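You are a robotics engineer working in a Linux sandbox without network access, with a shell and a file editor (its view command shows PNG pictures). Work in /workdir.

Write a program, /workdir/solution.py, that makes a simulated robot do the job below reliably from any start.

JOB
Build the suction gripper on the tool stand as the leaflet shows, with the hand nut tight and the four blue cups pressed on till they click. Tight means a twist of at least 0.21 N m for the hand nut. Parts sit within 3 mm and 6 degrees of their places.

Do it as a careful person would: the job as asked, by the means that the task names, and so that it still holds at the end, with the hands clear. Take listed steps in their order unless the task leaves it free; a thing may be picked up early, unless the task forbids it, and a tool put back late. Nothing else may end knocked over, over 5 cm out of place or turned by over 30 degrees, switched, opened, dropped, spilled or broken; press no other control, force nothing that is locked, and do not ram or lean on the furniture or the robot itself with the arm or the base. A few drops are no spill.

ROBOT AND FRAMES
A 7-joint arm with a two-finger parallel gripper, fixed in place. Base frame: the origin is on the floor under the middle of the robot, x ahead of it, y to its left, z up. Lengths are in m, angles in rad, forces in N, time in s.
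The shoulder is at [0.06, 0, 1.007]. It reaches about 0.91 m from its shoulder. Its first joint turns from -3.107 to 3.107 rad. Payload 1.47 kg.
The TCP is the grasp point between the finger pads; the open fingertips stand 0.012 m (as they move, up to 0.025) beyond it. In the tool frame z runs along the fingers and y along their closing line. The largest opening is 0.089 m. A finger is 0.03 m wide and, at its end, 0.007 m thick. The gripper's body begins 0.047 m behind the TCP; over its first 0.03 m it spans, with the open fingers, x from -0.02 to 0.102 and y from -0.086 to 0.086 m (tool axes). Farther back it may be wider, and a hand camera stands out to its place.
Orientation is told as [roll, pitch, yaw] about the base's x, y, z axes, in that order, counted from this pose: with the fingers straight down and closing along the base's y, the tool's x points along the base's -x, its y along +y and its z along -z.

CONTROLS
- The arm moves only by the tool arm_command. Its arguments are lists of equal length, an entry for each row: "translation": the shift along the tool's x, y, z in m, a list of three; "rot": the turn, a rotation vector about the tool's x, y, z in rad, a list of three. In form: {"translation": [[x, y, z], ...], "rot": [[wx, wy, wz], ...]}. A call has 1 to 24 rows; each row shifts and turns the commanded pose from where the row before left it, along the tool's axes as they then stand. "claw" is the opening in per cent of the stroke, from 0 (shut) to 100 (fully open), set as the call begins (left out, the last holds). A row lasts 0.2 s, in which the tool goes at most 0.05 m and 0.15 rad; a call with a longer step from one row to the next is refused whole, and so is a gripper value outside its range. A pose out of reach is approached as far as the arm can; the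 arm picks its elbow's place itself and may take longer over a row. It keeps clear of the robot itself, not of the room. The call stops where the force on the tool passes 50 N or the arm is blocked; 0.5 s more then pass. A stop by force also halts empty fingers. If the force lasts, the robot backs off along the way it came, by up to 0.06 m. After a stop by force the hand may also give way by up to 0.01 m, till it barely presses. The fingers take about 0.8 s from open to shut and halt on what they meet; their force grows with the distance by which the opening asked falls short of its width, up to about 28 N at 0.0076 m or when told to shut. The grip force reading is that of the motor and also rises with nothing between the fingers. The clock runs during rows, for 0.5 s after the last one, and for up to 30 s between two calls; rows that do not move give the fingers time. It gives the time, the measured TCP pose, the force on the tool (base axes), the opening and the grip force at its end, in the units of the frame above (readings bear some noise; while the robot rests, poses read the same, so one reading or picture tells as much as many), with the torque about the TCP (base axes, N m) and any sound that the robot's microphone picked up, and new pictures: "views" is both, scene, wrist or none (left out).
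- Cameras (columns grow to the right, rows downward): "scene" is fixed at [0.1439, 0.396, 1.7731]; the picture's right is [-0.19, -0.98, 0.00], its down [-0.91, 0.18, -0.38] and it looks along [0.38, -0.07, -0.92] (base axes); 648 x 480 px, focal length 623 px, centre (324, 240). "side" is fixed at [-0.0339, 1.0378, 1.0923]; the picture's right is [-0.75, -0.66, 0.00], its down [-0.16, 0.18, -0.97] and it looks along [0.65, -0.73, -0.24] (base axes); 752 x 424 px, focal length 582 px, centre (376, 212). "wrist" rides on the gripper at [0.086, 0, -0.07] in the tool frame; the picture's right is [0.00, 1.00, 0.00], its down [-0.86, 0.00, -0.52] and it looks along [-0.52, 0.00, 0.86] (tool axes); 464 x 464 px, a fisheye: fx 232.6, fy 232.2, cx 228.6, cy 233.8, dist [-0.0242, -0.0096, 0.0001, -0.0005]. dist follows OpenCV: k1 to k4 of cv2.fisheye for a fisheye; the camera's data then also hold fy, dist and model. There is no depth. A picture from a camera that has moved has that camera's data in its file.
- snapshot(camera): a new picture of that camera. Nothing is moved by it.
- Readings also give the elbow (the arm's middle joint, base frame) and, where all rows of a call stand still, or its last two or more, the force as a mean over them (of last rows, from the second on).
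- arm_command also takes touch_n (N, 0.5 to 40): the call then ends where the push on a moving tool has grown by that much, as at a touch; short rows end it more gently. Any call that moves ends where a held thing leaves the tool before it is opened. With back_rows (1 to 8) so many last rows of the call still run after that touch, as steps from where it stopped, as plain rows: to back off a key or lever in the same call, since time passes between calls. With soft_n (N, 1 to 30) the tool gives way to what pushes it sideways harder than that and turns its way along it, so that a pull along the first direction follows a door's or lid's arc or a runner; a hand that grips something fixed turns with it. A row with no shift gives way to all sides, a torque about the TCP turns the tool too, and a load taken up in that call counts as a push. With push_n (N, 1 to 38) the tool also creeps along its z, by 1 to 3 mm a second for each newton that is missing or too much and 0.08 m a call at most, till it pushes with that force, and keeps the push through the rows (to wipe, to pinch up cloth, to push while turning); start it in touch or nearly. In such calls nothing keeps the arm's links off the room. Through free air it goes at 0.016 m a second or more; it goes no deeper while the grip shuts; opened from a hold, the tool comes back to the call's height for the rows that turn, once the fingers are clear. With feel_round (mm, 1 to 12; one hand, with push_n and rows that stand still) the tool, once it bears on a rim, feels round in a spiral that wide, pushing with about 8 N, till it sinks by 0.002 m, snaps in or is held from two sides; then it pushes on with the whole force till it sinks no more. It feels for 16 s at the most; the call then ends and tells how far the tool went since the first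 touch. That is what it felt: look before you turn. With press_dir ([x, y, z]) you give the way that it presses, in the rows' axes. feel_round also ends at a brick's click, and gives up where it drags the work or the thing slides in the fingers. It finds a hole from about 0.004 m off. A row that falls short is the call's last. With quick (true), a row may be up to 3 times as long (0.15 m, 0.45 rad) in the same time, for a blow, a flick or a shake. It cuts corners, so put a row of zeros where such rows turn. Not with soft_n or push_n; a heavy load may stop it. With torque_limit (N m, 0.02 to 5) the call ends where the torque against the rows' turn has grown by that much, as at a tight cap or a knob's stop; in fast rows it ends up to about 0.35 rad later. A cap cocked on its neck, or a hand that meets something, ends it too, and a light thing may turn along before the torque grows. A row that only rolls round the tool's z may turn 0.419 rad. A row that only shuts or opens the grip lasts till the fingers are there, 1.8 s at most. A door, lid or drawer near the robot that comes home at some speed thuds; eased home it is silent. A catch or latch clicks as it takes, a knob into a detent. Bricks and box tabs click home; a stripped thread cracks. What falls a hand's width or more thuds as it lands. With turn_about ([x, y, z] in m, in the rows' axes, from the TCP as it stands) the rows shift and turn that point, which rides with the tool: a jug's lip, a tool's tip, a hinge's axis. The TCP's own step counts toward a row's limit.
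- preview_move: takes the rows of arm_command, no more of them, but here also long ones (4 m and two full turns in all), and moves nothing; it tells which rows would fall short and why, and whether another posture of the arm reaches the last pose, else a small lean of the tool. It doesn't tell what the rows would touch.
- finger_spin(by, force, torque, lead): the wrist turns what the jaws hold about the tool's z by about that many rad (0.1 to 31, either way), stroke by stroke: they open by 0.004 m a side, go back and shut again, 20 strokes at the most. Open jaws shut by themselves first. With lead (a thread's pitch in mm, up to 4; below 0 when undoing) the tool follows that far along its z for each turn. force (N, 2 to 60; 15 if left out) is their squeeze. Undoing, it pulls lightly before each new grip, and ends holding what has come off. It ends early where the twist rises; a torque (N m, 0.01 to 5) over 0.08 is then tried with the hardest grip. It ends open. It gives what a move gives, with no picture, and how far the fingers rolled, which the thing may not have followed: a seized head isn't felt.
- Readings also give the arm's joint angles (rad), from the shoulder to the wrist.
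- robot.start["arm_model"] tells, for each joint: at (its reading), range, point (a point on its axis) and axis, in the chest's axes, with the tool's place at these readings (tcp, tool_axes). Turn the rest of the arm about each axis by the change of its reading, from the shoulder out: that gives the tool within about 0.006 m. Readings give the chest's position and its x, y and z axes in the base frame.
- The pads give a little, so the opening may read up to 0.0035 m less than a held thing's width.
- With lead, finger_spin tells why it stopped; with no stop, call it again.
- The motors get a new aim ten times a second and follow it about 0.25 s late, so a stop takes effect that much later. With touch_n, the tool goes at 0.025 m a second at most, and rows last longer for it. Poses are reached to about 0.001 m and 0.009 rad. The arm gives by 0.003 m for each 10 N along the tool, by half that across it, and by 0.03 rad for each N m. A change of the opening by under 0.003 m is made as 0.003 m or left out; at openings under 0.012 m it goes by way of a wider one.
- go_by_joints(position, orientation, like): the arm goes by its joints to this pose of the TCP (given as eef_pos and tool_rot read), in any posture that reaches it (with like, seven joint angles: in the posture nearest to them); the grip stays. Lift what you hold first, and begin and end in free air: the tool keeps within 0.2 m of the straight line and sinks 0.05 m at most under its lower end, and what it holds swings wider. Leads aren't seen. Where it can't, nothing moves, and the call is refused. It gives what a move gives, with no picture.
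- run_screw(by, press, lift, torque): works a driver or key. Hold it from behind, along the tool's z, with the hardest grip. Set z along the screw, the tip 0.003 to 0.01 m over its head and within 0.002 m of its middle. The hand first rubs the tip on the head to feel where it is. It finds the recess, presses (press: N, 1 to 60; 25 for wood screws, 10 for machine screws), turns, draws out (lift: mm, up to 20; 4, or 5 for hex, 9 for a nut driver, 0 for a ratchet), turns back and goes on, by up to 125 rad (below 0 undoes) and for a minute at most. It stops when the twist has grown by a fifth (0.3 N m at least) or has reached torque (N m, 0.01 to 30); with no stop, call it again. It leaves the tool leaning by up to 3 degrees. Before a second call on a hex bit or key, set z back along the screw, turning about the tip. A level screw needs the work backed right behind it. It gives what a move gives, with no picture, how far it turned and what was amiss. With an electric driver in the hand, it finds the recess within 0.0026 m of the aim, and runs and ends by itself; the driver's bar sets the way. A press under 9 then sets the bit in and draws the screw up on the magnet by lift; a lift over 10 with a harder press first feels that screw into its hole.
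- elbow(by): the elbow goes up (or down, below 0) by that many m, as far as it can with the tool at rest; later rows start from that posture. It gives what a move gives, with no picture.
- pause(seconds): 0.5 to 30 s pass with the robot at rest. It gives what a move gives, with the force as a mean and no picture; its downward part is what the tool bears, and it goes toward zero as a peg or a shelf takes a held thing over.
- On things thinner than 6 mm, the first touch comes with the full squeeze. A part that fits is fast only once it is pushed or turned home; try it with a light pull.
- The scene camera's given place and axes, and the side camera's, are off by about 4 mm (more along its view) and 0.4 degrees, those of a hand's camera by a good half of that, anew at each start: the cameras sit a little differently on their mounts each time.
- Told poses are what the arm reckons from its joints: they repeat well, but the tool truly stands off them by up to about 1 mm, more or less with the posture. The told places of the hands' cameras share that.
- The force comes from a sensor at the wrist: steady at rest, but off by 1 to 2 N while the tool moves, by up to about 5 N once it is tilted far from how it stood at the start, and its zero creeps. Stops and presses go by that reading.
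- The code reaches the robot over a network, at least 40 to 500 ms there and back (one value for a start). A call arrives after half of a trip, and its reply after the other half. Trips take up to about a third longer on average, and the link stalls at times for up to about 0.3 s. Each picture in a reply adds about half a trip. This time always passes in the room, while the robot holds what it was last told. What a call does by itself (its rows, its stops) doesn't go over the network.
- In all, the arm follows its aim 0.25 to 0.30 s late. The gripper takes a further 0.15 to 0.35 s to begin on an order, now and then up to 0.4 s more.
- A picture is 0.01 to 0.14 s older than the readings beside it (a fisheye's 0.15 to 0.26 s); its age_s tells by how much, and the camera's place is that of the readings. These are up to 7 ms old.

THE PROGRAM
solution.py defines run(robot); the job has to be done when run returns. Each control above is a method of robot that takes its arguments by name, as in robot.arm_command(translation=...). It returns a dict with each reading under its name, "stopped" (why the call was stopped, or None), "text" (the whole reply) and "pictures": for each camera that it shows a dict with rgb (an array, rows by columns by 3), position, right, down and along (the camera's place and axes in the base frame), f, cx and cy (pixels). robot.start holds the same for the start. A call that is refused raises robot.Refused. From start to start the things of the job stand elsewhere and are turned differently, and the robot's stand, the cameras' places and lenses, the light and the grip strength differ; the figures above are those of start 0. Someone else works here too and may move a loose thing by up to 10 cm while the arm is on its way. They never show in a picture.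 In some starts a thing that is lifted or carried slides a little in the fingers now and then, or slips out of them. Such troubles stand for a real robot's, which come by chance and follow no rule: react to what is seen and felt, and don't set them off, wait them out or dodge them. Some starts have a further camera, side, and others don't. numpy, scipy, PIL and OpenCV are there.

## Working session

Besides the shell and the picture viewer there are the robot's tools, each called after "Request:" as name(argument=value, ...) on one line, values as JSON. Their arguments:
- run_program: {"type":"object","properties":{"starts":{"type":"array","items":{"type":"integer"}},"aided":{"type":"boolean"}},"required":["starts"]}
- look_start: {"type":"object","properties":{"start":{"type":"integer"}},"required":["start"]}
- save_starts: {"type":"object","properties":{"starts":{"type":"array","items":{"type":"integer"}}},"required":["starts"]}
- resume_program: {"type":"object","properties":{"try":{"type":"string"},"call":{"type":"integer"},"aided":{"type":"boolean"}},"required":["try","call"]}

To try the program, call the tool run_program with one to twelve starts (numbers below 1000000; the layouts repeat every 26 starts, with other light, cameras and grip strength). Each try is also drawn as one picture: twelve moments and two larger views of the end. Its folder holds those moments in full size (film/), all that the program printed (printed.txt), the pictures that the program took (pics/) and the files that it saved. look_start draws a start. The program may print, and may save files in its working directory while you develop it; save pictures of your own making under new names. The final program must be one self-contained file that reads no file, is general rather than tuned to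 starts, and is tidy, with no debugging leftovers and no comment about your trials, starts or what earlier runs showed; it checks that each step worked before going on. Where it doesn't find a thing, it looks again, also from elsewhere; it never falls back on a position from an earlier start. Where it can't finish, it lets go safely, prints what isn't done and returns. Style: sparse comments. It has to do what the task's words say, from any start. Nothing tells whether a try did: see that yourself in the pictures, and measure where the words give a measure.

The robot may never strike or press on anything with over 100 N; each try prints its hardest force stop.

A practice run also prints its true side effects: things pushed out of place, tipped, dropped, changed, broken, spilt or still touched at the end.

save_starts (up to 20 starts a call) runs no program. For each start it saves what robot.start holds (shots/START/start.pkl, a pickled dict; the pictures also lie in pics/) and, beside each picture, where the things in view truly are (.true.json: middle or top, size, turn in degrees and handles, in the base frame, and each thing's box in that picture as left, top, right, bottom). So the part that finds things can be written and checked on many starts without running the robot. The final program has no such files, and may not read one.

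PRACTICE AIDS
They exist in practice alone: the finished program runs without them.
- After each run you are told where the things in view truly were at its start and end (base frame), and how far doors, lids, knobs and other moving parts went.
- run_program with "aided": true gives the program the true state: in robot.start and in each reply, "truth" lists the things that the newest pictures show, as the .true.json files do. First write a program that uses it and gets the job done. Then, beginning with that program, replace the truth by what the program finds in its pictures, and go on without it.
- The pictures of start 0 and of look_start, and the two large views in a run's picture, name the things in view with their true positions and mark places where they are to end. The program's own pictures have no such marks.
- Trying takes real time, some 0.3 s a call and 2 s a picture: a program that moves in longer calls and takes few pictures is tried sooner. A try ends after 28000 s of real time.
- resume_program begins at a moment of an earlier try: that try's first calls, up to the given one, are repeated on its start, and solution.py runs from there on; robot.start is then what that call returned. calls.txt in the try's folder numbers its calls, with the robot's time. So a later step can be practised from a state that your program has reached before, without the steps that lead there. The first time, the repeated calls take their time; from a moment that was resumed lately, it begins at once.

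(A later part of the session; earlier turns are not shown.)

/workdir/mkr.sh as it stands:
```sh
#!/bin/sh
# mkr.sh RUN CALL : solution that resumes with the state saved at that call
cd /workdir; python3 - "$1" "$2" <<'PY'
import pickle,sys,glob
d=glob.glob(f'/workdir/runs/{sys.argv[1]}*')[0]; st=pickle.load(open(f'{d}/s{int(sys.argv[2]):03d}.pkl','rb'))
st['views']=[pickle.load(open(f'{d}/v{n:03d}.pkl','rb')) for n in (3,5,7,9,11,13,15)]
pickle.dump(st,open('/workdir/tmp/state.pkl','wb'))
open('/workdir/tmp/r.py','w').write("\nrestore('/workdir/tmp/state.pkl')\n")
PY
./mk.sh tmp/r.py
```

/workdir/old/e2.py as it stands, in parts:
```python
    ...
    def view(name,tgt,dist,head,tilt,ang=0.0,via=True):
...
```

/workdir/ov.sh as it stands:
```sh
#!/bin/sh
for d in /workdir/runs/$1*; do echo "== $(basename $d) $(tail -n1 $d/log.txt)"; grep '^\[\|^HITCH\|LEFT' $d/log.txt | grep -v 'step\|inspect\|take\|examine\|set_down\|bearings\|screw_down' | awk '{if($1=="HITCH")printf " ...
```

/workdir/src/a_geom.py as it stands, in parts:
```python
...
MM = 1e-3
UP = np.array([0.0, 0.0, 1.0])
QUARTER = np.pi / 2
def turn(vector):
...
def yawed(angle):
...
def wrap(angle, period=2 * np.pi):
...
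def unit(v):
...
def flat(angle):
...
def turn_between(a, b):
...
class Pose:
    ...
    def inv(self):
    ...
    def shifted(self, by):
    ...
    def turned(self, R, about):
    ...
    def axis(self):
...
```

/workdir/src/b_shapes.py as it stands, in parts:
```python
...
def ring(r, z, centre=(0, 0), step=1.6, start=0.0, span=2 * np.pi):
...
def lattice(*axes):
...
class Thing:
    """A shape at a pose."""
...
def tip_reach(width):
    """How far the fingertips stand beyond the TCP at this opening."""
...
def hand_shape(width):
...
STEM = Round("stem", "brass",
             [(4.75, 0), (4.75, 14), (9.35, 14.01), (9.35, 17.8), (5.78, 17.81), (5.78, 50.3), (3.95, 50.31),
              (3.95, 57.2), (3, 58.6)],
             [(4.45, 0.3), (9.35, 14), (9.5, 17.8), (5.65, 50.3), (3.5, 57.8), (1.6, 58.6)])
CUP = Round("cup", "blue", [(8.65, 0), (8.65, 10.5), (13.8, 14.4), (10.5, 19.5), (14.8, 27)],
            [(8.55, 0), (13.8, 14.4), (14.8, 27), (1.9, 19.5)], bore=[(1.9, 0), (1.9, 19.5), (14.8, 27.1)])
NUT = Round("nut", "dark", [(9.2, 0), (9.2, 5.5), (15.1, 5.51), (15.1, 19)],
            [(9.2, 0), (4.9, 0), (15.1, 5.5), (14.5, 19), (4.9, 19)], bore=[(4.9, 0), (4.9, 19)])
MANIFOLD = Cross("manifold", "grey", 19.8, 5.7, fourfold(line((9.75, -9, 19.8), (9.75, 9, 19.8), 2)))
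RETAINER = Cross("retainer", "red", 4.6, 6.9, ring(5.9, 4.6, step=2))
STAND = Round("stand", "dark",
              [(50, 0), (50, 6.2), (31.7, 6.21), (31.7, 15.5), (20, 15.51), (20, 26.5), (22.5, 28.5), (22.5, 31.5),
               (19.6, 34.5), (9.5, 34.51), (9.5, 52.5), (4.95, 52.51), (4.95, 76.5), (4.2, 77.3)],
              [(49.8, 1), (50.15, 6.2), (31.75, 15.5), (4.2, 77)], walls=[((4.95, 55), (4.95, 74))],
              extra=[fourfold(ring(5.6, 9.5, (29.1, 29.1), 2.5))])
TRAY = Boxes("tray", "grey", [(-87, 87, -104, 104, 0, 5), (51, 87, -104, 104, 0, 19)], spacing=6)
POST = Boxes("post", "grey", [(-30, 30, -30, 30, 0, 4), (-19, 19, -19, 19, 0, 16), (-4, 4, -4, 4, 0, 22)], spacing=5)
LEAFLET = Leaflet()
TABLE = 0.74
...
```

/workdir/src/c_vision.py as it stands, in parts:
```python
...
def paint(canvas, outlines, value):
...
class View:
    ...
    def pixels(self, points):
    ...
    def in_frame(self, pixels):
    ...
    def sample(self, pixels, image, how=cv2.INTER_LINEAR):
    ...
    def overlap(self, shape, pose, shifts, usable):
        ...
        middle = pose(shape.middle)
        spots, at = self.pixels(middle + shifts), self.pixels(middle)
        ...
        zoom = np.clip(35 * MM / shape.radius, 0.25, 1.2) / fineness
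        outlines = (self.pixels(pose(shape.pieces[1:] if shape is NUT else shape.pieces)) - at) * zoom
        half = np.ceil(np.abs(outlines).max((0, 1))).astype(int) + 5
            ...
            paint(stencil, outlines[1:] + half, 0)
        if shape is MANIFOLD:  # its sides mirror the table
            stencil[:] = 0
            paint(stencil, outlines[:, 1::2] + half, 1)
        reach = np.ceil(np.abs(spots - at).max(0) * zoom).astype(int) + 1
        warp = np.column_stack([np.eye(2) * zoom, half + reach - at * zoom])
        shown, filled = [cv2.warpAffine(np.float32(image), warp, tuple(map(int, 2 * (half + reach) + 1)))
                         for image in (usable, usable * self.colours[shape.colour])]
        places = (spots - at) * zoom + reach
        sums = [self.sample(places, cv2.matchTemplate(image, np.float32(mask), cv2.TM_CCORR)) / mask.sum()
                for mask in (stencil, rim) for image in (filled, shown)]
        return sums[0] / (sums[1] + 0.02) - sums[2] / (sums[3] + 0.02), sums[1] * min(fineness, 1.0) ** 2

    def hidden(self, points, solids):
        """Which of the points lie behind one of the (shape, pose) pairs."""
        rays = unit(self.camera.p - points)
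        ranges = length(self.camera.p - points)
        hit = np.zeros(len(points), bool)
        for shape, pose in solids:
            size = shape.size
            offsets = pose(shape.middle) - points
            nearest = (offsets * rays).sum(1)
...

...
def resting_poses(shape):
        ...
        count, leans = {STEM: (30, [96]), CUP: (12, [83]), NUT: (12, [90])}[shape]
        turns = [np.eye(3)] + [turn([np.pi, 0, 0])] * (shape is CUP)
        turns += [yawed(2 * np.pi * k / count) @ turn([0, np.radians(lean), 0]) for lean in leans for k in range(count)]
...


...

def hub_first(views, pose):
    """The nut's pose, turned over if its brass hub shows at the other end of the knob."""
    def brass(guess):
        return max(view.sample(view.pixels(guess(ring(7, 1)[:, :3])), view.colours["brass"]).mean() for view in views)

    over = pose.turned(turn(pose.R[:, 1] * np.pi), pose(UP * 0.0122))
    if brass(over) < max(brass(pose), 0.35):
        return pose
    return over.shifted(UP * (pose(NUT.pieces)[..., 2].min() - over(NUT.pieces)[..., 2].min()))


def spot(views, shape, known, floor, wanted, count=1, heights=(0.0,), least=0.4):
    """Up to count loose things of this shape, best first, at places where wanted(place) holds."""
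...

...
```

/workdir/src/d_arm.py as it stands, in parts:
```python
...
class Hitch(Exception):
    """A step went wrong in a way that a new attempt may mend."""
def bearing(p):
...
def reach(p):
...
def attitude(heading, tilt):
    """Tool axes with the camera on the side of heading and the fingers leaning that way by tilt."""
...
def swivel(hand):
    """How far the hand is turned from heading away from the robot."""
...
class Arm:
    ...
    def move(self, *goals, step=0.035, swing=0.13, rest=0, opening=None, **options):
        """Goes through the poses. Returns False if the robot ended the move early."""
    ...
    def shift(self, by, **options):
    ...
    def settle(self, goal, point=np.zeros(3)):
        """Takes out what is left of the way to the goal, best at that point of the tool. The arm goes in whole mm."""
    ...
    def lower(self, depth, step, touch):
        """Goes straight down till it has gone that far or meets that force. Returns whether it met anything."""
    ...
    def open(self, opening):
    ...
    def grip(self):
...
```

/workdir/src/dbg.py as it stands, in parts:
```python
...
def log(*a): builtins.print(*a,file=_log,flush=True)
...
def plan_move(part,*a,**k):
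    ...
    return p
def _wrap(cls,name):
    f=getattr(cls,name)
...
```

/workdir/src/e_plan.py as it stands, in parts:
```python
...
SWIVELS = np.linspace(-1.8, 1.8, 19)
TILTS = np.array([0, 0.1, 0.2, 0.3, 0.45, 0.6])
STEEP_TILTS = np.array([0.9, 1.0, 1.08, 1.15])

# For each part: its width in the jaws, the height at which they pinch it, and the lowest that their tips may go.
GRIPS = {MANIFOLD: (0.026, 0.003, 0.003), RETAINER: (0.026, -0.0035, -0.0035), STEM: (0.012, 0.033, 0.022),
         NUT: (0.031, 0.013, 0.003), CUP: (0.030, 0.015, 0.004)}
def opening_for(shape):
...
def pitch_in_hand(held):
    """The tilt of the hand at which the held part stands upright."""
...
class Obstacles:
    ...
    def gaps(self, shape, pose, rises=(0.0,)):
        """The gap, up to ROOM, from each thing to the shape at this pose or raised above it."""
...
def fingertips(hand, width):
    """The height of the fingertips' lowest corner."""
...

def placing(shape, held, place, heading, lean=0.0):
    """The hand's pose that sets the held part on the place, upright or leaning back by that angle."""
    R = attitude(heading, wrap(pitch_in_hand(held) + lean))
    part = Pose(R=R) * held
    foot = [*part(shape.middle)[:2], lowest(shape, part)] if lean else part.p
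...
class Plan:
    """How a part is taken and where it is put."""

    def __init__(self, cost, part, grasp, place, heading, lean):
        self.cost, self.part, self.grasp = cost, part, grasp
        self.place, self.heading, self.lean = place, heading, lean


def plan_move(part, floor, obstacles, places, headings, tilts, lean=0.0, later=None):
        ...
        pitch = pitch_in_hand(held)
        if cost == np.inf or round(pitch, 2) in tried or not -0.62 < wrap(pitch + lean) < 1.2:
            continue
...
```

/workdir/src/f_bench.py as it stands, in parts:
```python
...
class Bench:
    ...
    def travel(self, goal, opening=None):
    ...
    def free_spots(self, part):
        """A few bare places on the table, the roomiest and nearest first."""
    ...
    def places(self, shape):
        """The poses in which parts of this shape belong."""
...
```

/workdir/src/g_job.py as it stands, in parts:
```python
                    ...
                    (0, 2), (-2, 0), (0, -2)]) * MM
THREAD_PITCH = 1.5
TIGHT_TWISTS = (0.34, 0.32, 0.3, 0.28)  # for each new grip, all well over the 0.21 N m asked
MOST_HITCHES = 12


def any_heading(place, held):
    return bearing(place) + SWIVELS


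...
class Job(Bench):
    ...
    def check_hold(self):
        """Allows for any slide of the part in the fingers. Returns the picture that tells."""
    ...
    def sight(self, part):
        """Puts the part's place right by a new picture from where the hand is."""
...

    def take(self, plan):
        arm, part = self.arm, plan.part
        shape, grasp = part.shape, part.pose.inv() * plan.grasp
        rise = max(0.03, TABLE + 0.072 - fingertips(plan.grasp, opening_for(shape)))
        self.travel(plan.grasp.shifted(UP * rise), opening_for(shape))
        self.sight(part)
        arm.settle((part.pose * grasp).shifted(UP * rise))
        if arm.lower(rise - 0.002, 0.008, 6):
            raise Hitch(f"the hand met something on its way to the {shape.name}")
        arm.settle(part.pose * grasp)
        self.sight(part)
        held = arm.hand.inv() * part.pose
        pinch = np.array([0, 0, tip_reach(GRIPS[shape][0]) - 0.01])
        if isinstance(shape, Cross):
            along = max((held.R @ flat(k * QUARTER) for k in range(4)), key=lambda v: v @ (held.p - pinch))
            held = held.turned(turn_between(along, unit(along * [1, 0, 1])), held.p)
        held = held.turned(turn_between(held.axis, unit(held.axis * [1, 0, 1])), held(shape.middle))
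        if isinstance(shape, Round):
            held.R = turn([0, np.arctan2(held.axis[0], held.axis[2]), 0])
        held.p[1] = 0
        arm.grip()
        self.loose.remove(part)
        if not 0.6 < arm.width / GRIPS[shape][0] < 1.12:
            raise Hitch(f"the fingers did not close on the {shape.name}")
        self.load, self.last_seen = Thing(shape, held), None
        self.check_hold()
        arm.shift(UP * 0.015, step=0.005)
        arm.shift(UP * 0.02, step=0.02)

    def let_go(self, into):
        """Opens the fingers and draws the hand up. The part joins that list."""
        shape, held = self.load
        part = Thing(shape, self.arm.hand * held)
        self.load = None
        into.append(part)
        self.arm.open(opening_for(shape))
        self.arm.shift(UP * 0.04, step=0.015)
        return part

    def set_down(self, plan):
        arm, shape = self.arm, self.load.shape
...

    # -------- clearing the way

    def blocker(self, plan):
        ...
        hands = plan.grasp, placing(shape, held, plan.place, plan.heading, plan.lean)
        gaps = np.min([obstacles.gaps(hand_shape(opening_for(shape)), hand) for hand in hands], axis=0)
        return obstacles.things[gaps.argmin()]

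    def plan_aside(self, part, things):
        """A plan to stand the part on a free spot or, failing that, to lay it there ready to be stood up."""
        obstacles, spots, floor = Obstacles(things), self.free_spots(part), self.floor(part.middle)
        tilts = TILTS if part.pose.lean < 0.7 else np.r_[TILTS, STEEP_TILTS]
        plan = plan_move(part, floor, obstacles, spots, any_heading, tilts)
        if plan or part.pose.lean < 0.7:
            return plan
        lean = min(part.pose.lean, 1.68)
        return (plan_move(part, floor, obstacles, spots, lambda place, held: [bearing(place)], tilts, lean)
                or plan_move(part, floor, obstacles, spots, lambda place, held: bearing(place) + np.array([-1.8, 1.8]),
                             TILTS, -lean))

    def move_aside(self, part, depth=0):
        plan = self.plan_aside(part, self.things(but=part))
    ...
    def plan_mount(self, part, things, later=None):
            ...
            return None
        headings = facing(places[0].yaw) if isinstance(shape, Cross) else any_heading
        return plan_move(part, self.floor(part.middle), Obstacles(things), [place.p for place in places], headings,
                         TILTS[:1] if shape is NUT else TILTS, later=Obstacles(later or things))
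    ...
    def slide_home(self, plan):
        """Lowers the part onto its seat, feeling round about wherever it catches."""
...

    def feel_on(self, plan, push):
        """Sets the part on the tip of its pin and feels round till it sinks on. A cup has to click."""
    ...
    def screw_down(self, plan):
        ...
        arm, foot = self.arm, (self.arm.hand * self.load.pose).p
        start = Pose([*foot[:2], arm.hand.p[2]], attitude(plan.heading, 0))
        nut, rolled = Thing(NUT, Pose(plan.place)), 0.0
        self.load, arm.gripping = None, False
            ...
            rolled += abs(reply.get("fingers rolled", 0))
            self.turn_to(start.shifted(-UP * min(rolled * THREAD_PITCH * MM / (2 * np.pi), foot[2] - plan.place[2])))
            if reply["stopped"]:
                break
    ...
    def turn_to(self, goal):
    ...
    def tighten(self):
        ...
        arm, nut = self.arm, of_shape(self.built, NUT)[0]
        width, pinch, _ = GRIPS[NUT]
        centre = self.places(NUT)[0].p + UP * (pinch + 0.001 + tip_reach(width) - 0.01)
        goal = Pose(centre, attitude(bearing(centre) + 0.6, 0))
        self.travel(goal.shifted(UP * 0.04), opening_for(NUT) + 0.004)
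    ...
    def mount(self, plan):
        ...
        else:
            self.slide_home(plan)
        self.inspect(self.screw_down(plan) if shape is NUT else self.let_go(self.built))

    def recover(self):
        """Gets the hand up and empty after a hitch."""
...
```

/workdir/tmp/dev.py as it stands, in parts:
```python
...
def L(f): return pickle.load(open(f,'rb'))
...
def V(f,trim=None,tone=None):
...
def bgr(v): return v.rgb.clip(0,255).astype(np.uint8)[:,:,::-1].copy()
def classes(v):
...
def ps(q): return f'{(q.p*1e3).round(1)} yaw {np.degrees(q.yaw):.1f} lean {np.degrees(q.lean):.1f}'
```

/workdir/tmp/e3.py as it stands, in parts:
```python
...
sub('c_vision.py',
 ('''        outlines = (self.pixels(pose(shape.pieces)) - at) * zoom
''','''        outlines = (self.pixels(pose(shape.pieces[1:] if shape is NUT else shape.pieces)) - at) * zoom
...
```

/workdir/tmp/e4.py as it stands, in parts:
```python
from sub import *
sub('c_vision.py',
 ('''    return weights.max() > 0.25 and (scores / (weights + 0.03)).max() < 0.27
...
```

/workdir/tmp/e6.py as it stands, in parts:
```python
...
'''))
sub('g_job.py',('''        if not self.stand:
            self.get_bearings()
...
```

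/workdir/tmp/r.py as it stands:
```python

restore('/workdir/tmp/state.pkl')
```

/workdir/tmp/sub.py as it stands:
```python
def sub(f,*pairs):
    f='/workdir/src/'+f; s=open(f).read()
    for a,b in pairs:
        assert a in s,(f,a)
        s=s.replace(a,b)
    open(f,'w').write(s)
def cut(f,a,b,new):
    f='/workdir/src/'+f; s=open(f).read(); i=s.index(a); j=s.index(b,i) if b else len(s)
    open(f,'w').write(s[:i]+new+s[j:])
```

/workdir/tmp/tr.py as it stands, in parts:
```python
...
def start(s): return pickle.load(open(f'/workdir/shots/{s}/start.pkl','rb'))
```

```bash
cd /workdir && ./ov.sh 021_start241; grep -n 'spot nut\|overview\|LEFT' runs/021_start241/log.txt | cut -c1-200 | head -40; ls runs/021_start241/v*.pkl | head -60 | xargs -n1 basename | tr '\n' ' '; ls runs/021_start241/s*.pkl | xargs -n1 basename | tr '\n' ' '; cat tmp/s2.py
```

```text
== 021_start241 END 671 calls 1388 s
[1]overview [25]move_aside:nut !the part left the fingers | [37]recover [47]overview [65]overview [83]overview [121]m [163]m [190]m [227]m [266]move_aside:stem [294]move_aside:stem [334]m [363]m !the part left the fingers | [365]recover [375]move_aside:retainer [413]m LEFT nut [443]move_aside:nut [465]move_aside:nut [499]m [532]tighten [562]m [595]m [623]m [654]m 
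4:[1] overview  t=2.6
21:  spot nut ['0.77 [647.5 322.9   0. ] y0.0 a[0. 0.]']
59:  spot nut []
63:[47] overview  t=114.4
71:  spot nut []
74:  spot nut []
75:  spot nut []
76:  spot nut []
77:  spot nut []
78:  spot nut []
79:[65] overview  t=145.1
87:  spot nut []
90:  spot nut []
91:  spot nut []
92:  spot nut []
93:  spot nut []
94:  spot nut []
95:[83] overview  t=178.2
103:  spot nut []
106:  spot nut []
107:  spot nut []
108:  spot nut []
109:  spot nut []
110:  spot nut []
117:  spot nut []
164:  spot nut []
174:  spot nut []
214:  spot nut []
221:  spot nut []
261:  spot nut []
267:  spot nut []
325:  spot nut []
332:  spot nut []
368:  spot nut ['0.67 [491.1 365.1   0. ] y0.0 a[0. 0.]']
560:  LEFT nut [491.1 365.1   0. ] y0.0 a[0. 0.] | err [ 1.1 -6.9  0.5] tilt 180
561:  spot nut ['0.41 [489.7 372.2  19. ] y180.0 a[0. 0.]']
v003.pkl v005.pkl v007.pkl v009.pkl v011.pkl v013.pkl v015.pkl v017.pkl v019.pkl v021.pkl v023.pkl v025.pkl v027.pkl v031.pkl v033.pkl v043.pkl v045.pkl v049.pkl v051.pkl v053.pkl v055.pkl v057.pkl v059.pkl v061.pkl v063.pkl v065.pkl v067.pkl v069.pkl v071.pkl v073.pkl v075.pkl v077.pkl v079.pkl v081.pkl v083.pkl v085.pkl v087.pkl v089.pkl v091.pkl v093.pkl v095.pkl v097.pkl v099.pkl v101.pkl v103.pkl v105.pkl v107.pkl v117.pkl v119.pkl v128.pkl v134.pkl v140.pkl v142.pkl v146.pkl v148.pkl v150.pkl v159.pkl v161.pkl v169.pkl v174.pkl s021.pkl s037.pkl s142.pkl s176.pkl s208.pkl s260.pkl s288.pkl s317.pkl s345.pkl s365.pkl s393.pkl s433.pkl s439.pkl s461.pkl s483.pkl s532.pkl s545.pkl s577.pkl s609.pkl s637.pkl s670.pkl from dev import *
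dirs=sorted(glob.glob('/workdir/runs/01[23]_start*'),key=lambda d:d[-3:])
if len(sys.argv)>1: dirs=[d for d in dirs if d[-3:] in sys.argv[1:]]
cal=L('/workdir/tmp/cal.pkl')
for d in dirs:
    t0=time.time()
    ts=L(d+'/things.pkl'); trim,sp,sR,lp,lR,tone=cal[d[-3:]]
    stand=Pose(sp,sR)
    views=[V(f'{d}/v{n:03d}.pkl',trim,tone) for n in (3,5,7,9,11,14,16)]
    known=[(LEAFLET,Pose(lp,lR)),(STAND,stand)]
    area=lambda p:0.2<p[0]<0.95 and abs(p[1])<0.75 and not(Pose(lp,lR).local(p)[0]>0 and abs(Pose(lp,lR).local(p)[1])<.225)
    msg=d[-3:]
    ret=spot(views,RETAINER,known,lambda p:TABLE+POST_TOP,area)
    known+=[(RETAINER,ret[0][1]),(POST,Pose(ret[0][1].p-UP*POST_TOP))]
    tr=spot(views,TRAY,known,lambda p:TABLE,area,least=0.1)
    msg+=' tray '+(f"{tr[0][0]:.2f} {((tr[0][1].p-stand.p)*1e3).round(0)} {np.degrees(tr[0][1].yaw):.0f}" if tr else 'None')
    tray=tr[0][1]; known.append((TRAY,tray))
    def floor(p):
        q=tray.local(np.array([p[0],p[1],TABLE]))
        return TABLE+(0.005 if abs(q[0])<0.087 and abs(q[1])<0.104 else 0)
    for sh,n in ((MANIFOLD,1),):
        f=ret if sh is RETAINER else spot(views,sh,known,floor,area,n+1,least=0.2)
        tt=[t for t in ts if sh.name in t['name']]
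        msg+=f' | {sh.name}'
        for s,p in f:
            c=p(sh.middle); e=min((length(c-t['centre']),i) for i,t in enumerate(tt))
            msg+=f' {s:.2f}'+(f':{e[0]*1e3:.0f}' if e[0]<0.02 else f'(X {c.round(2)})')+(f'L{np.degrees(p.lean):.0f}' if p.lean>.1 else '')
        known+=[(sh,p) for s,p in f[:n]]
    print(msg,'t',round(time.time()-t0,1),flush=True)
```

```bash
cd /workdir/tmp && cat > n1.py <<'E'
from dev import *
d='/workdir/runs/021_start241'
st=L(d+'/s037.pkl')
SHH={s.name:s for s in(STEM,CUP,NUT,MANIFOLD,RETAINER,STAND,TRAY,POST,LEAFLET)}
st=L(d+'/s142.pkl')
known=[Thing(SHH[a],Pose(p,R)) for n in('fixtures','loose') for a,p,R in st[n]]
tiles=[]
for n in (43,45,49,51,53,55,57,59,61,63,65):
    v=V(f'{d}/v{n:03d}.pkl',st['trim'],st['tone'])
    u=v.pixels(np.array([0.49,0.372,TABLE+0.01]))
    if v.in_frame(u):
        M=np.array([[4,0,120-4*u[0]],[0,4,120-4*u[1]]],float)
        tiles.append(np.vstack([cv2.warpAffine(im,M,(240,240),flags=cv2.INTER_CUBIC) for im in (bgr(v),classes(v))]))
cv2.imwrite('/workdir/tmp/a.png',np.hstack(tiles))
E
python n1.py
```

```text
(no output)
```

View /workdir/tmp/a.png

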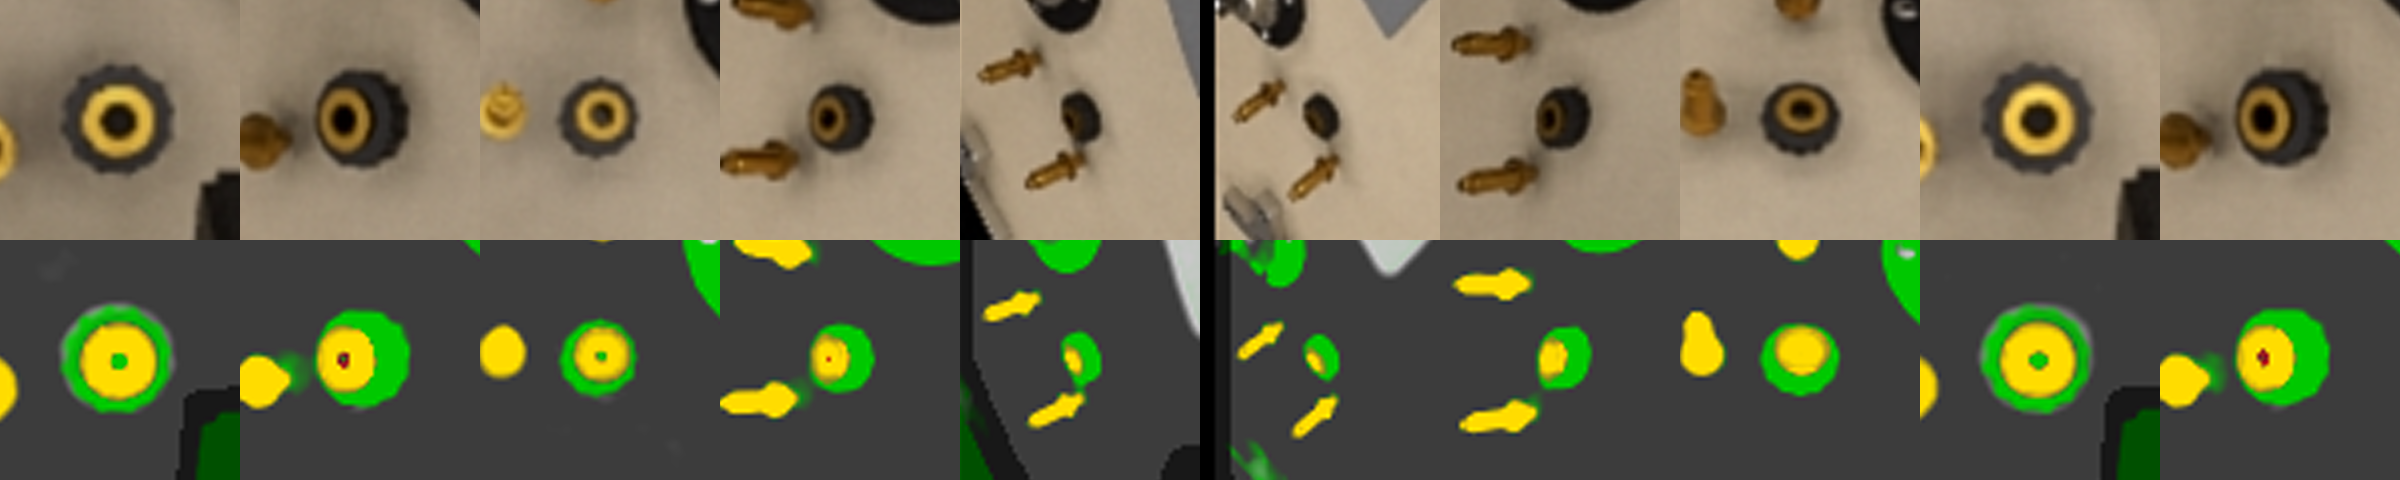

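```bash
cd /workdir/tmp && cat > e1.py <<'E'
from sub import *
sub('c_vision.py',
("outlines = (self.pixels(pose(shape.pieces[1:] if shape is NUT else shape.pieces)) - at) * zoom","outlines = (self.pixels(pose(shape.pieces)) - at) * zoom"),
("""        if shape is MANIFOLD:  # its sides""","""        if shape is NUT and pose.lean > 0.5:  # its brass hub shows
            paint(stencil, outlines[:1] + half, 0)
        if shape is MANIFOLD:  # its sides"""),
("turns = [np.eye(3)] + [turn([np.pi, 0, 0])] * (shape is CUP)","turns = [np.eye(3)] + [turn([np.pi, 0, 0])] * (shape is not STEM)"),
)
cut('c_vision.py','def hub_first','def spot','''def hub_first(views, pose):
    """The nut's pose, turned over if its brass hub is at the other end of the knob. Upright, it hides the hub."""
    def brass(guess):
        seen = max(view.sample(view.pixels(guess(ring(7, 1)[:, :3])), view.colours["brass"]).mean() for view in views)
        return 0.35 if guess.lean < 0.1 else seen

    over = pose.turned(turn(pose.R[:, 1] * np.pi), pose(UP * 0.0122))
    over = over.shifted(UP * (pose(NUT.pieces)[..., 2].min() - over(NUT.pieces)[..., 2].min()))
    return max(pose, over, key=brass)


''')
E
python e1.py; cat > n2.py <<'E'
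from dev import *
d='/workdir/runs/021_start241'
SHH={s.name:s for s in(STEM,CUP,NUT,MANIFOLD,RETAINER,STAND,TRAY,POST,LEAFLET)}
st=L(d+'/s142.pkl')
known=[Thing(SHH[a],Pose(p,R)) for n in('fixtures','loose') for a,p,R in st[n]]
area=lambda p:0.15<reach(p)<0.95 and abs(bearing(p))<1.25 and p[0]<.8
for ns in ((3,5,7,9,11,13,15),(43,45),(49,51,53,55,57,59,61),(63,65),(67,69,71,73,75,77,79),(85,87,89,91,93,95,97)):
    vs=[V(f'{d}/v{n:03d}.pkl',st['trim'],st['tone']) for n in ns]
    print(ns,[f'{s:.2f} {ps(p)}' for s,p in spot(vs,NUT,known,lambda p:TABLE,area,3,least=0.2)])
E
python n2.py
```

```text
(3, 5, 7, 9, 11, 13, 15) ['0.76 [647. 322. 740.] yaw 0.0 lean 0.0', '0.34 [651.  483.7 754.8] yaw 30.0 lean 90.0', '0.30 [ 517.3 -750.6  754.8] yaw 30.0 lean 90.0']
(43, 45) ['0.58 [489.8 373.4 759. ] yaw 0.0 lean 180.0', '0.39 [655.3 480.8 754.8] yaw 60.0 lean 90.0', '0.32 [514.5  78.5 754.8] yaw 180.0 lean 90.0']
(49, 51, 53, 55, 57, 59, 61) ['0.58 [490.4 373.4 759. ] yaw 0.0 lean 180.0', '0.36 [649.9 484.6 754.8] yaw 30.0 lean 90.0', '0.32 [ 490.1 -728.2  754.8] yaw -60.0 lean 90.0']
(63, 65) ['0.54 [490.5 373.9 759. ] yaw 0.0 lean 180.0', '0.37 [655.5 480.2 754.8] yaw 60.0 lean 90.0', '0.36 [514.8  79.5 754.8] yaw 180.0 lean 90.0']
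(67, 69, 71, 73, 75, 77, 79) ['0.58 [491.2 374.1 759. ] yaw 0.0 lean 180.0', '0.33 [166.8 222.6 754.8] yaw -120.0 lean 90.0', '0.33 [651.2 483.9 754.8] yaw 30.0 lean 90.0']
(85, 87, 89, 91, 93, 95, 97) ['0.57 [490.9 373.4 759. ] yaw 0.0 lean 180.0', '0.35 [672.8 493.7 754.8] yaw -150.0 lean 90.0', '0.30 [ 381.3 -731.6  754.8] yaw -120.0 lean 90.0']
```

```bash
cd /workdir/tmp && cat > e2.py <<'E'
from sub import *
cut('c_vision.py','        if shape is NUT and pose.lean > 0.5','    def hidden','''        if shape is MANIFOLD:  # its sides mirror the table
            stencil[:] = 0
            paint(stencil, outlines[:, 1::2] + half, 1)
        reach = np.ceil(np.abs(spots - at).max(0) * zoom).astype(int) + 1
        warp = np.column_stack([np.eye(2) * zoom, half + reach - at * zoom])

        def within(mask, image):
            patch = cv2.warpAffine(np.float32(image), warp, tuple(map(int, 2 * (half + reach) + 1)))
            return self.sample((spots - at) * zoom + reach, cv2.matchTemplate(patch, np.float32(mask), cv2.TM_CCORR))

        colour = usable * self.colours[shape.colour]
        filled, shown = within(stencil, colour), within(stencil, usable)
        if shape is NUT:  # its hub is brass
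            hub = np.zeros_like(stencil)
            paint(hub, outlines[:1] + half, 1)
            filled += within(hub, usable * self.colours["brass"])
        score = filled / (shown + 0.02 * stencil.sum()) - within(rim, colour) / (within(rim, usable) + 0.02 * rim.sum())
        return score, shown / stencil.sum() * min(fineness, 1.0) ** 2

''')
E
python e2.py; python n2.py; cat s1.py | head -40
```

```text
(3, 5, 7, 9, 11, 13, 15) ['0.76 [647. 322. 740.] yaw 0.0 lean 0.0', '0.29 [ 579.4 -420.1  759. ] yaw 180.0 lean 180.0', '0.29 [ 497.9 -745.8  740. ] yaw 0.0 lean 0.0']
(43, 45) ['0.67 [489.8 373.4 759. ] yaw 0.0 lean 180.0', '0.30 [664.6 495.1 740. ] yaw 0.0 lean 0.0', '0.29 [498.8  77.  740. ] yaw 0.0 lean 0.0']
(49, 51, 53, 55, 57, 59, 61) ['0.64 [490.4 373.4 759. ] yaw 0.0 lean 180.0', '0.31 [ 783.7 -421.2  759. ] yaw 180.0 lean 180.0', '0.30 [ 494.8 -748.7  740. ] yaw 0.0 lean 0.0']
(63, 65) ['0.64 [490.5 373.9 759. ] yaw 0.0 lean 180.0', '0.31 [499.2  78.  740. ] yaw 0.0 lean 0.0', '0.28 [666.4 494.5 740. ] yaw 0.0 lean 0.0']
(67, 69, 71, 73, 75, 77, 79) ['0.64 [491.2 374.1 759. ] yaw 0.0 lean 180.0', '0.32 [160.5 209.7 740. ] yaw 0.0 lean 0.0', '0.29 [ 579.1 -408.8  759. ] yaw 180.0 lean 180.0']
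(85, 87, 89, 91, 93, 95, 97) ['0.64 [490.9 373.4 759. ] yaw 0.0 lean 180.0', '0.30 [ 597.5 -376.6  759. ] yaw 180.0 lean 180.0', '0.29 [ 341.3 -750.5  740. ] yaw 0.0 lean 0.0']
from dev import *
dirs=sorted(glob.glob('/workdir/runs/01[23]_start*'),key=lambda d:d[-3:])
if len(sys.argv)>1: dirs=[d for d in dirs if d[-3:] in sys.argv[1:]]
out={}
for d in dirs:
    t0=time.time()
    ts=L(d+'/things.pkl')
    views=[]; tone=None
    for n in (3,5,7,9):
        v=V(f'{d}/v{n:03d}.pkl',None,tone); views.append(v); tone=v.tone
    t1=time.time()
    lf=find_leaflet(views); t2=time.time()
    tl=[t for t in ts if t['name']=='leaflet'][0]; y=np.radians(tl['yaw']+90); lo=np.array(tl['centre'][:2])-0.0965*flat(y)[:2]
    known=[(LEAFLET,lf)] if lf else []
    st=spot(views,STAND,known,lambda p:TABLE,lambda p:0.2<p[0]<0.9 and abs(p[1])<0.7); t3=time.time()
    ret=[t for t in ts if 'retainer' in t['name']][0]; ts0=np.array([ret['centre'][0]-.1,ret['centre'][1]-.17,TABLE])
    msg=f"{d[-3:]} leaflet "+(f"{((lf.p[:2]-lo)*1e3).round(0)} {np.degrees(lf.yaw-y):.0f}" if lf else 'None')
    if st:
        s,p=st[0]; msg+=f" stand {s:.2f} {((p.p-ts0)*1e3).round(1)}"
        cv=[V(f'{d}/v{n:03d}.pkl',None,tone) for n in (11,14,16)]
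        trim,p=calibrate(cv,p); t4=time.time()
        msg+=f" cal {((p.p-ts0)*1e3).round(2)} {np.degrees(p.yaw):.1f} trim {(trim*[1e3,1e3,1e3,1e3,1e3,1e3,1,1]).round(1)}"
        out[d[-3:]]=(trim,p.p,p.R,lf.p if lf else None,lf.R if lf else None,tone)
    print(msg,'t',np.diff([t0,t1,t2,t3,t4]).round(1),flush=True)
if len(sys.argv)==1: pickle.dump(out,open('/workdir/tmp/cal.pkl','wb'))
```

```bash
cd /workdir/tmp && cat > e3.py <<'E'
from sub import *
sub('e_plan.py',
("R = attitude(heading, wrap(pitch_in_hand(held) + lean))\n","R = attitude(heading, np.clip(wrap(pitch_in_hand(held) + lean), *TILT_RANGE))\n"),
("STEEP_TILTS = np.array([0.9, 1.0, 1.08, 1.15])\n","STEEP_TILTS = np.array([0.9, 1.0, 1.08, 1.15])\nTILT_RANGE = (-0.62, 1.2)\n"),
("not -0.62 < wrap(pitch + lean) < 1.2:","not TILT_RANGE[0] < wrap(pitch + lean) < TILT_RANGE[1]:"),
('''    """How a part is taken and where it is put."""

    def __init__(self, cost, part, grasp, place, heading, lean):
        self.cost, self.part, self.grasp = cost, part, grasp
        self.place, self.heading, self.lean = place, heading, lean
''','''    """How a part is taken and where it is put. A width is given where the part is not taken by its proper hold."""

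    def __init__(self, cost, part, grasp, place, heading, lean, width=None):
        self.cost, self.part, self.grasp = cost, part, grasp
        self.place, self.heading, self.lean = place, heading, lean
        self.proper, self.width = width is None, width or GRIPS[part.shape][0]
        self.opening = self.width + 0.012
'''),
('''def placing(''','''def in_jaws(shape, held):
    """The part's pose in the hand once the jaws have squared and centred it."""
    if isinstance(shape, Cross):
        pinch = np.array([0, 0, tip_reach(GRIPS[shape][0]) - 0.01])
        along = max((held.R @ flat(k * QUARTER) for k in range(4)), key=lambda v: v @ (held.p - pinch))
        held = held.turned(turn_between(along, unit(along * [1, 0, 1])), held.p)
    held = held.turned(turn_between(held.axis, unit(held.axis * [1, 0, 1])), held(shape.middle))
    R = turn([0, np.arctan2(held.axis[0], held.axis[2]), 0]) if isinstance(shape, Round) else held.R
    return Pose(held.p * [1, 0, 1], R)


def placing('''),
)
open('/workdir/src/e_plan.py','a').write('''

def plan_fetch(part, floor, obstacles, places):
    """The best plan to pinch the part anyhow and put it, as it lies, on one of the places; or None."""
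    options = []
    for heading, tilt in lattice(bearing(part.middle) + SWIVELS, np.r_[TILTS, 0.75, STEEP_TILTS]):
        R = attitude(heading, tilt)
        extent = (part.cloud - part.middle) @ R[:, 1]
        width = round(np.ptp(extent), 3)
        if width < 0.07:
            hand = Pose(part.middle + R @ [0, extent.max() - width / 2, 0.01 - tip_reach(width)], R)
            hand = hand.shifted(UP * max(floor + 0.0015 - fingertips(hand, width), 0))
            options.append((obstacles.cost(hand, width + 0.012) + tilt ** 2 + 30 * width, hand, tilt, width))
    for cost, hand, tilt, width in sorted(options, key=lambda option: option[0]):
        held = hand.inv() * part.pose
        lean = tilt - pitch_in_hand(held)
        for place in places if cost < np.inf else []:
            if obstacles.cost(placing(part.shape, held, place + UP * 0.004, bearing(place), lean), width + 0.012) < 3:
                return Plan(cost, part, hand, place, bearing(place), lean, width)
    return None
''')
cut('g_job.py','    def take(self','    # -------- clearing','''    def take(self, plan):
        arm, part = self.arm, plan.part
        shape, grasp = part.shape, part.pose.inv() * plan.grasp
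        rise = max(0.03, TABLE + 0.072 - fingertips(plan.grasp, plan.opening))
        self.travel(plan.grasp.shifted(UP * rise), plan.opening)
        self.sight(part)
        arm.settle((part.pose * grasp).shifted(UP * rise))
        if arm.lower(rise - 0.002, 0.008, 6):
            raise Hitch(f"the hand met something on its way to the {shape.name}")
        arm.settle(part.pose * grasp)
        self.sight(part)
        held = arm.hand.inv() * part.pose
        arm.grip()
        self.loose.remove(part)
        if not 0.6 * min(plan.width, GRIPS[shape][0]) < arm.width < 1.12 * plan.width:
            raise Hitch(f"the fingers did not close on the {shape.name}")
        self.load, self.last_seen = Thing(shape, in_jaws(shape, held) if plan.proper else held), None
        if plan.proper:
            self.check_hold()
        arm.shift(UP * 0.015, step=0.005)
        arm.shift(UP * 0.02, step=0.02)

    def let_go(self, into):
        """Opens the fingers and draws the hand up. The part joins that list."""
        shape, held = self.load
        part = Thing(shape, self.arm.hand * held)
        self.load = None
        into.append(part)
        self.arm.open(max(opening_for(shape), self.arm.width + 0.01))
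        self.arm.shift(UP * 0.04, step=0.015)
        return part

    def set_down(self, plan):
        arm = self.arm
        self.travel(placing(*self.load, plan.place + UP * 0.03, plan.heading, plan.lean))
        if plan.proper:
            self.check_hold()
        goal = placing(*self.load, plan.place, plan.heading, plan.lean)
        bottom = goal.p[2] + max(TABLE + 0.001 - fingertips(goal, arm.width), -0.003)
        arm.settle(Pose([*goal.p[:2], max(arm.hand.p[2], bottom + 0.02)], goal.R))
        arm.lower(arm.hand.p[2] - bottom - 0.01, 0.003, 4)
        arm.lower(arm.hand.p[2] - bottom, 0.001, 2.5)
        self.let_go(self.loose)

''')
cut('g_job.py','    def plan_aside','    def move_aside','''    def plan_aside(self, part, things):
        """A plan to stand the part on a free spot or, failing that, to lay it there ready to be stood up."""
        obstacles, spots, floor = Obstacles(things), self.free_spots(part), self.floor(part.middle)
        tilts = TILTS if part.pose.lean < 0.7 else np.r_[TILTS, STEEP_TILTS]
        plan = plan_move(part, floor, obstacles, spots, any_heading, tilts)
        if not plan and part.pose.lean >= 0.7:
            lean = min(part.pose.lean, 1.68)
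            plan = (plan_move(part, floor, obstacles, spots, swivelled(0), tilts, lean)
                    or plan_move(part, floor, obstacles, spots, swivelled(-1.8, 1.8), TILTS, -lean))
        return plan or plan_fetch(part, floor, obstacles, spots)

''')
sub('g_job.py',
('''def any_heading(place, held):
    return bearing(place) + SWIVELS
''','''def swivelled(*angles):
    """The headings that are turned by these angles from pointing away from the robot."""
    return lambda place, held: bearing(place) + np.array(angles)
'''),
("plan_move(part, floor, obstacles, spots, any_heading, tilts)","plan_move(part, floor, obstacles, spots, swivelled(*SWIVELS), tilts)"),
("else any_heading\n","else swivelled(*SWIVELS)\n"),
("gaps = np.min([obstacles.gaps(hand_shape(opening_for(shape)), hand) for hand in hands], axis=0)","gaps = np.min([obstacles.gaps(hand_shape(plan.opening), hand) for hand in hands], axis=0)"),
('''        start = Pose([*foot[:2], arm.hand.p[2]], attitude(plan.heading, 0))
''',''),
('''            self.turn_to(start.shifted(-UP * min(rolled * THREAD_PITCH * MM / (2 * np.pi), foot[2] - plan.place[2])))
''','''            height = max(foot[2] - rolled * THREAD_PITCH * MM / (2 * np.pi), plan.place[2])
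            self.turn_to(Pose([*foot[:2], height + KNOB_HOLD], attitude(plan.heading, 0)))
'''),
('''        width, pinch, _ = GRIPS[NUT]
        centre = self.places(NUT)[0].p + UP * (pinch + 0.001 + tip_reach(width) - 0.01)
''','''        centre = self.places(NUT)[0].p + UP * KNOB_HOLD
'''),
("THREAD_PITCH = 1.5\n","THREAD_PITCH = 1.5\nKNOB_HOLD = 0.006 + tip_reach(GRIPS[NUT][0])  # the TCP over the nut's foot, with the fingertips clear of the retainer\n"),
('''            self.slide_home(plan)
''','''            self.slide_home(plan)
        if shape is RETAINER:
            self.square_up()
'''),
('''    def feel_on(''','''    def square_up(self):
        """Turns the held retainer, and with it the manifold on its boss, back in line with the stand."""
        askew = wrap(self.places(RETAINER)[0].yaw - self.stand.pose.yaw, QUARTER)
        if abs(askew) > 0.04:
            self.arm.move(self.arm.hand.turned(yawed(-askew), self.stand.pose.p), swing=0.015, touch_n=6)

    def feel_on('''),
)
sub('dbg.py',("def _wrap(","""_fetch=plan_fetch
def plan_fetch(part,*a,**k):
    t=time.time(); p=_fetch(part,*a,**k)
    log('  FETCH',part.shape.name,f'{time.time()-t:.1f}s',p and f'cost {p.cost:.2f} swivel {swivel(p.grasp):.2f} tilt {np.arcsin(p.grasp.R[2,0]):.2f} w {p.width} -> {(p.place-UP*TABLE)*1e3} lean {p.lean:.2f}')
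    return p
def _wrap("""))
E
python e3.py; cd ..; ./mkr.sh 021_start210 486; grep -n 'any_heading' src/*.py; head -c 300 runs/021_start210/calls.txt; sed -n 484,490p runs/021_start210/calls.txt | cut -c1-150
```

```text
1 3.4 s go_by_joints
2 4.8 s arm_command
3 5.1 s snapshot
4 8.3 s arm_command
5 8.5 s snapshot
6 11.7 s arm_command
7 12.0 s snapshot
8 15.1 s arm_command
9 15.4 s snapshot
10 17.9 s arm_command
11 18.2 s snapshot
12 21.2 s arm_command
13 21.5 s snapshot
14 24.4 s arm_command
15 24.7 s snapshot
16 2484 1025.6 s snapshot
485 1028.2 s arm_command
486 1028.5 s snapshot
487 1033.4 s arm_command
488 1033.7 s snapshot
489 1036.2 s arm_command
490 1036.5 s snapshot
```

Request:
resume_program(try="021_start210", call=486, aided=true)

```text
start 210: the program ran to its end; ended at 1300 s after 136 calls; force stops 0; side effects: none; picture: runs/022_start210/film.png
truly, at the start (base frame, m): cross manifold middle [0.41, 0.414, 0.75], turned 21.0 degrees; cross retainer middle [0.74, 0.47, 0.758], turned -90.0 degrees; brass stem middle [0.475, 0.265, 0.769], turned 57.0 degrees; brass stem middle [0.59, 0.244, 0.769], turned -46.0 degrees; brass stem middle [0.615, 0.178, 0.774], turned 92.0 degrees; brass stem middle [0.683, 0.211, 0.769], turned 65.0 degrees; suction cup middle [0.626, 0.405, 0.754], turned 85.0 degrees; suction cup middle [0.503, 0.114, 0.754], turned 25.0 degrees; suction cup middle [0.693, -0.06, 0.754], turned -133.0 degrees; suction cup middle [0.777, 0.191, 0.754], turned 78.0 degrees; hand nut middle [0.716, 0.369, 0.749], turned 92.0 degrees
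truly, at the end (base frame, m): cross manifold middle [0.64, 0.3, 0.785], turned -2.0 degrees; cross retainer middle [0.641, 0.3, 0.801], turned -92.0 degrees; brass stem middle [0.691, 0.299, 0.809], turned 40.0 degrees; brass stem middle [0.642, 0.351, 0.809], turned -45.0 degrees; brass stem middle [0.639, 0.25, 0.809], turned 98.0 degrees; brass stem middle [0.591, 0.301, 0.809], turned 178.0 degrees; suction cup middle [0.691, 0.299, 0.845], turned -168.0 degrees; suction cup middle [0.591, 0.301, 0.845], turned 41.0 degrees; suction cup middle [0.639, 0.25, 0.845], turned -102.0 degrees; suction cup middle [0.642, 0.351, 0.845], turned 91.0 degrees; hand nut middle [0.64, 0.3, 0.813], turned 34.0 degrees
The gripper is built.
```

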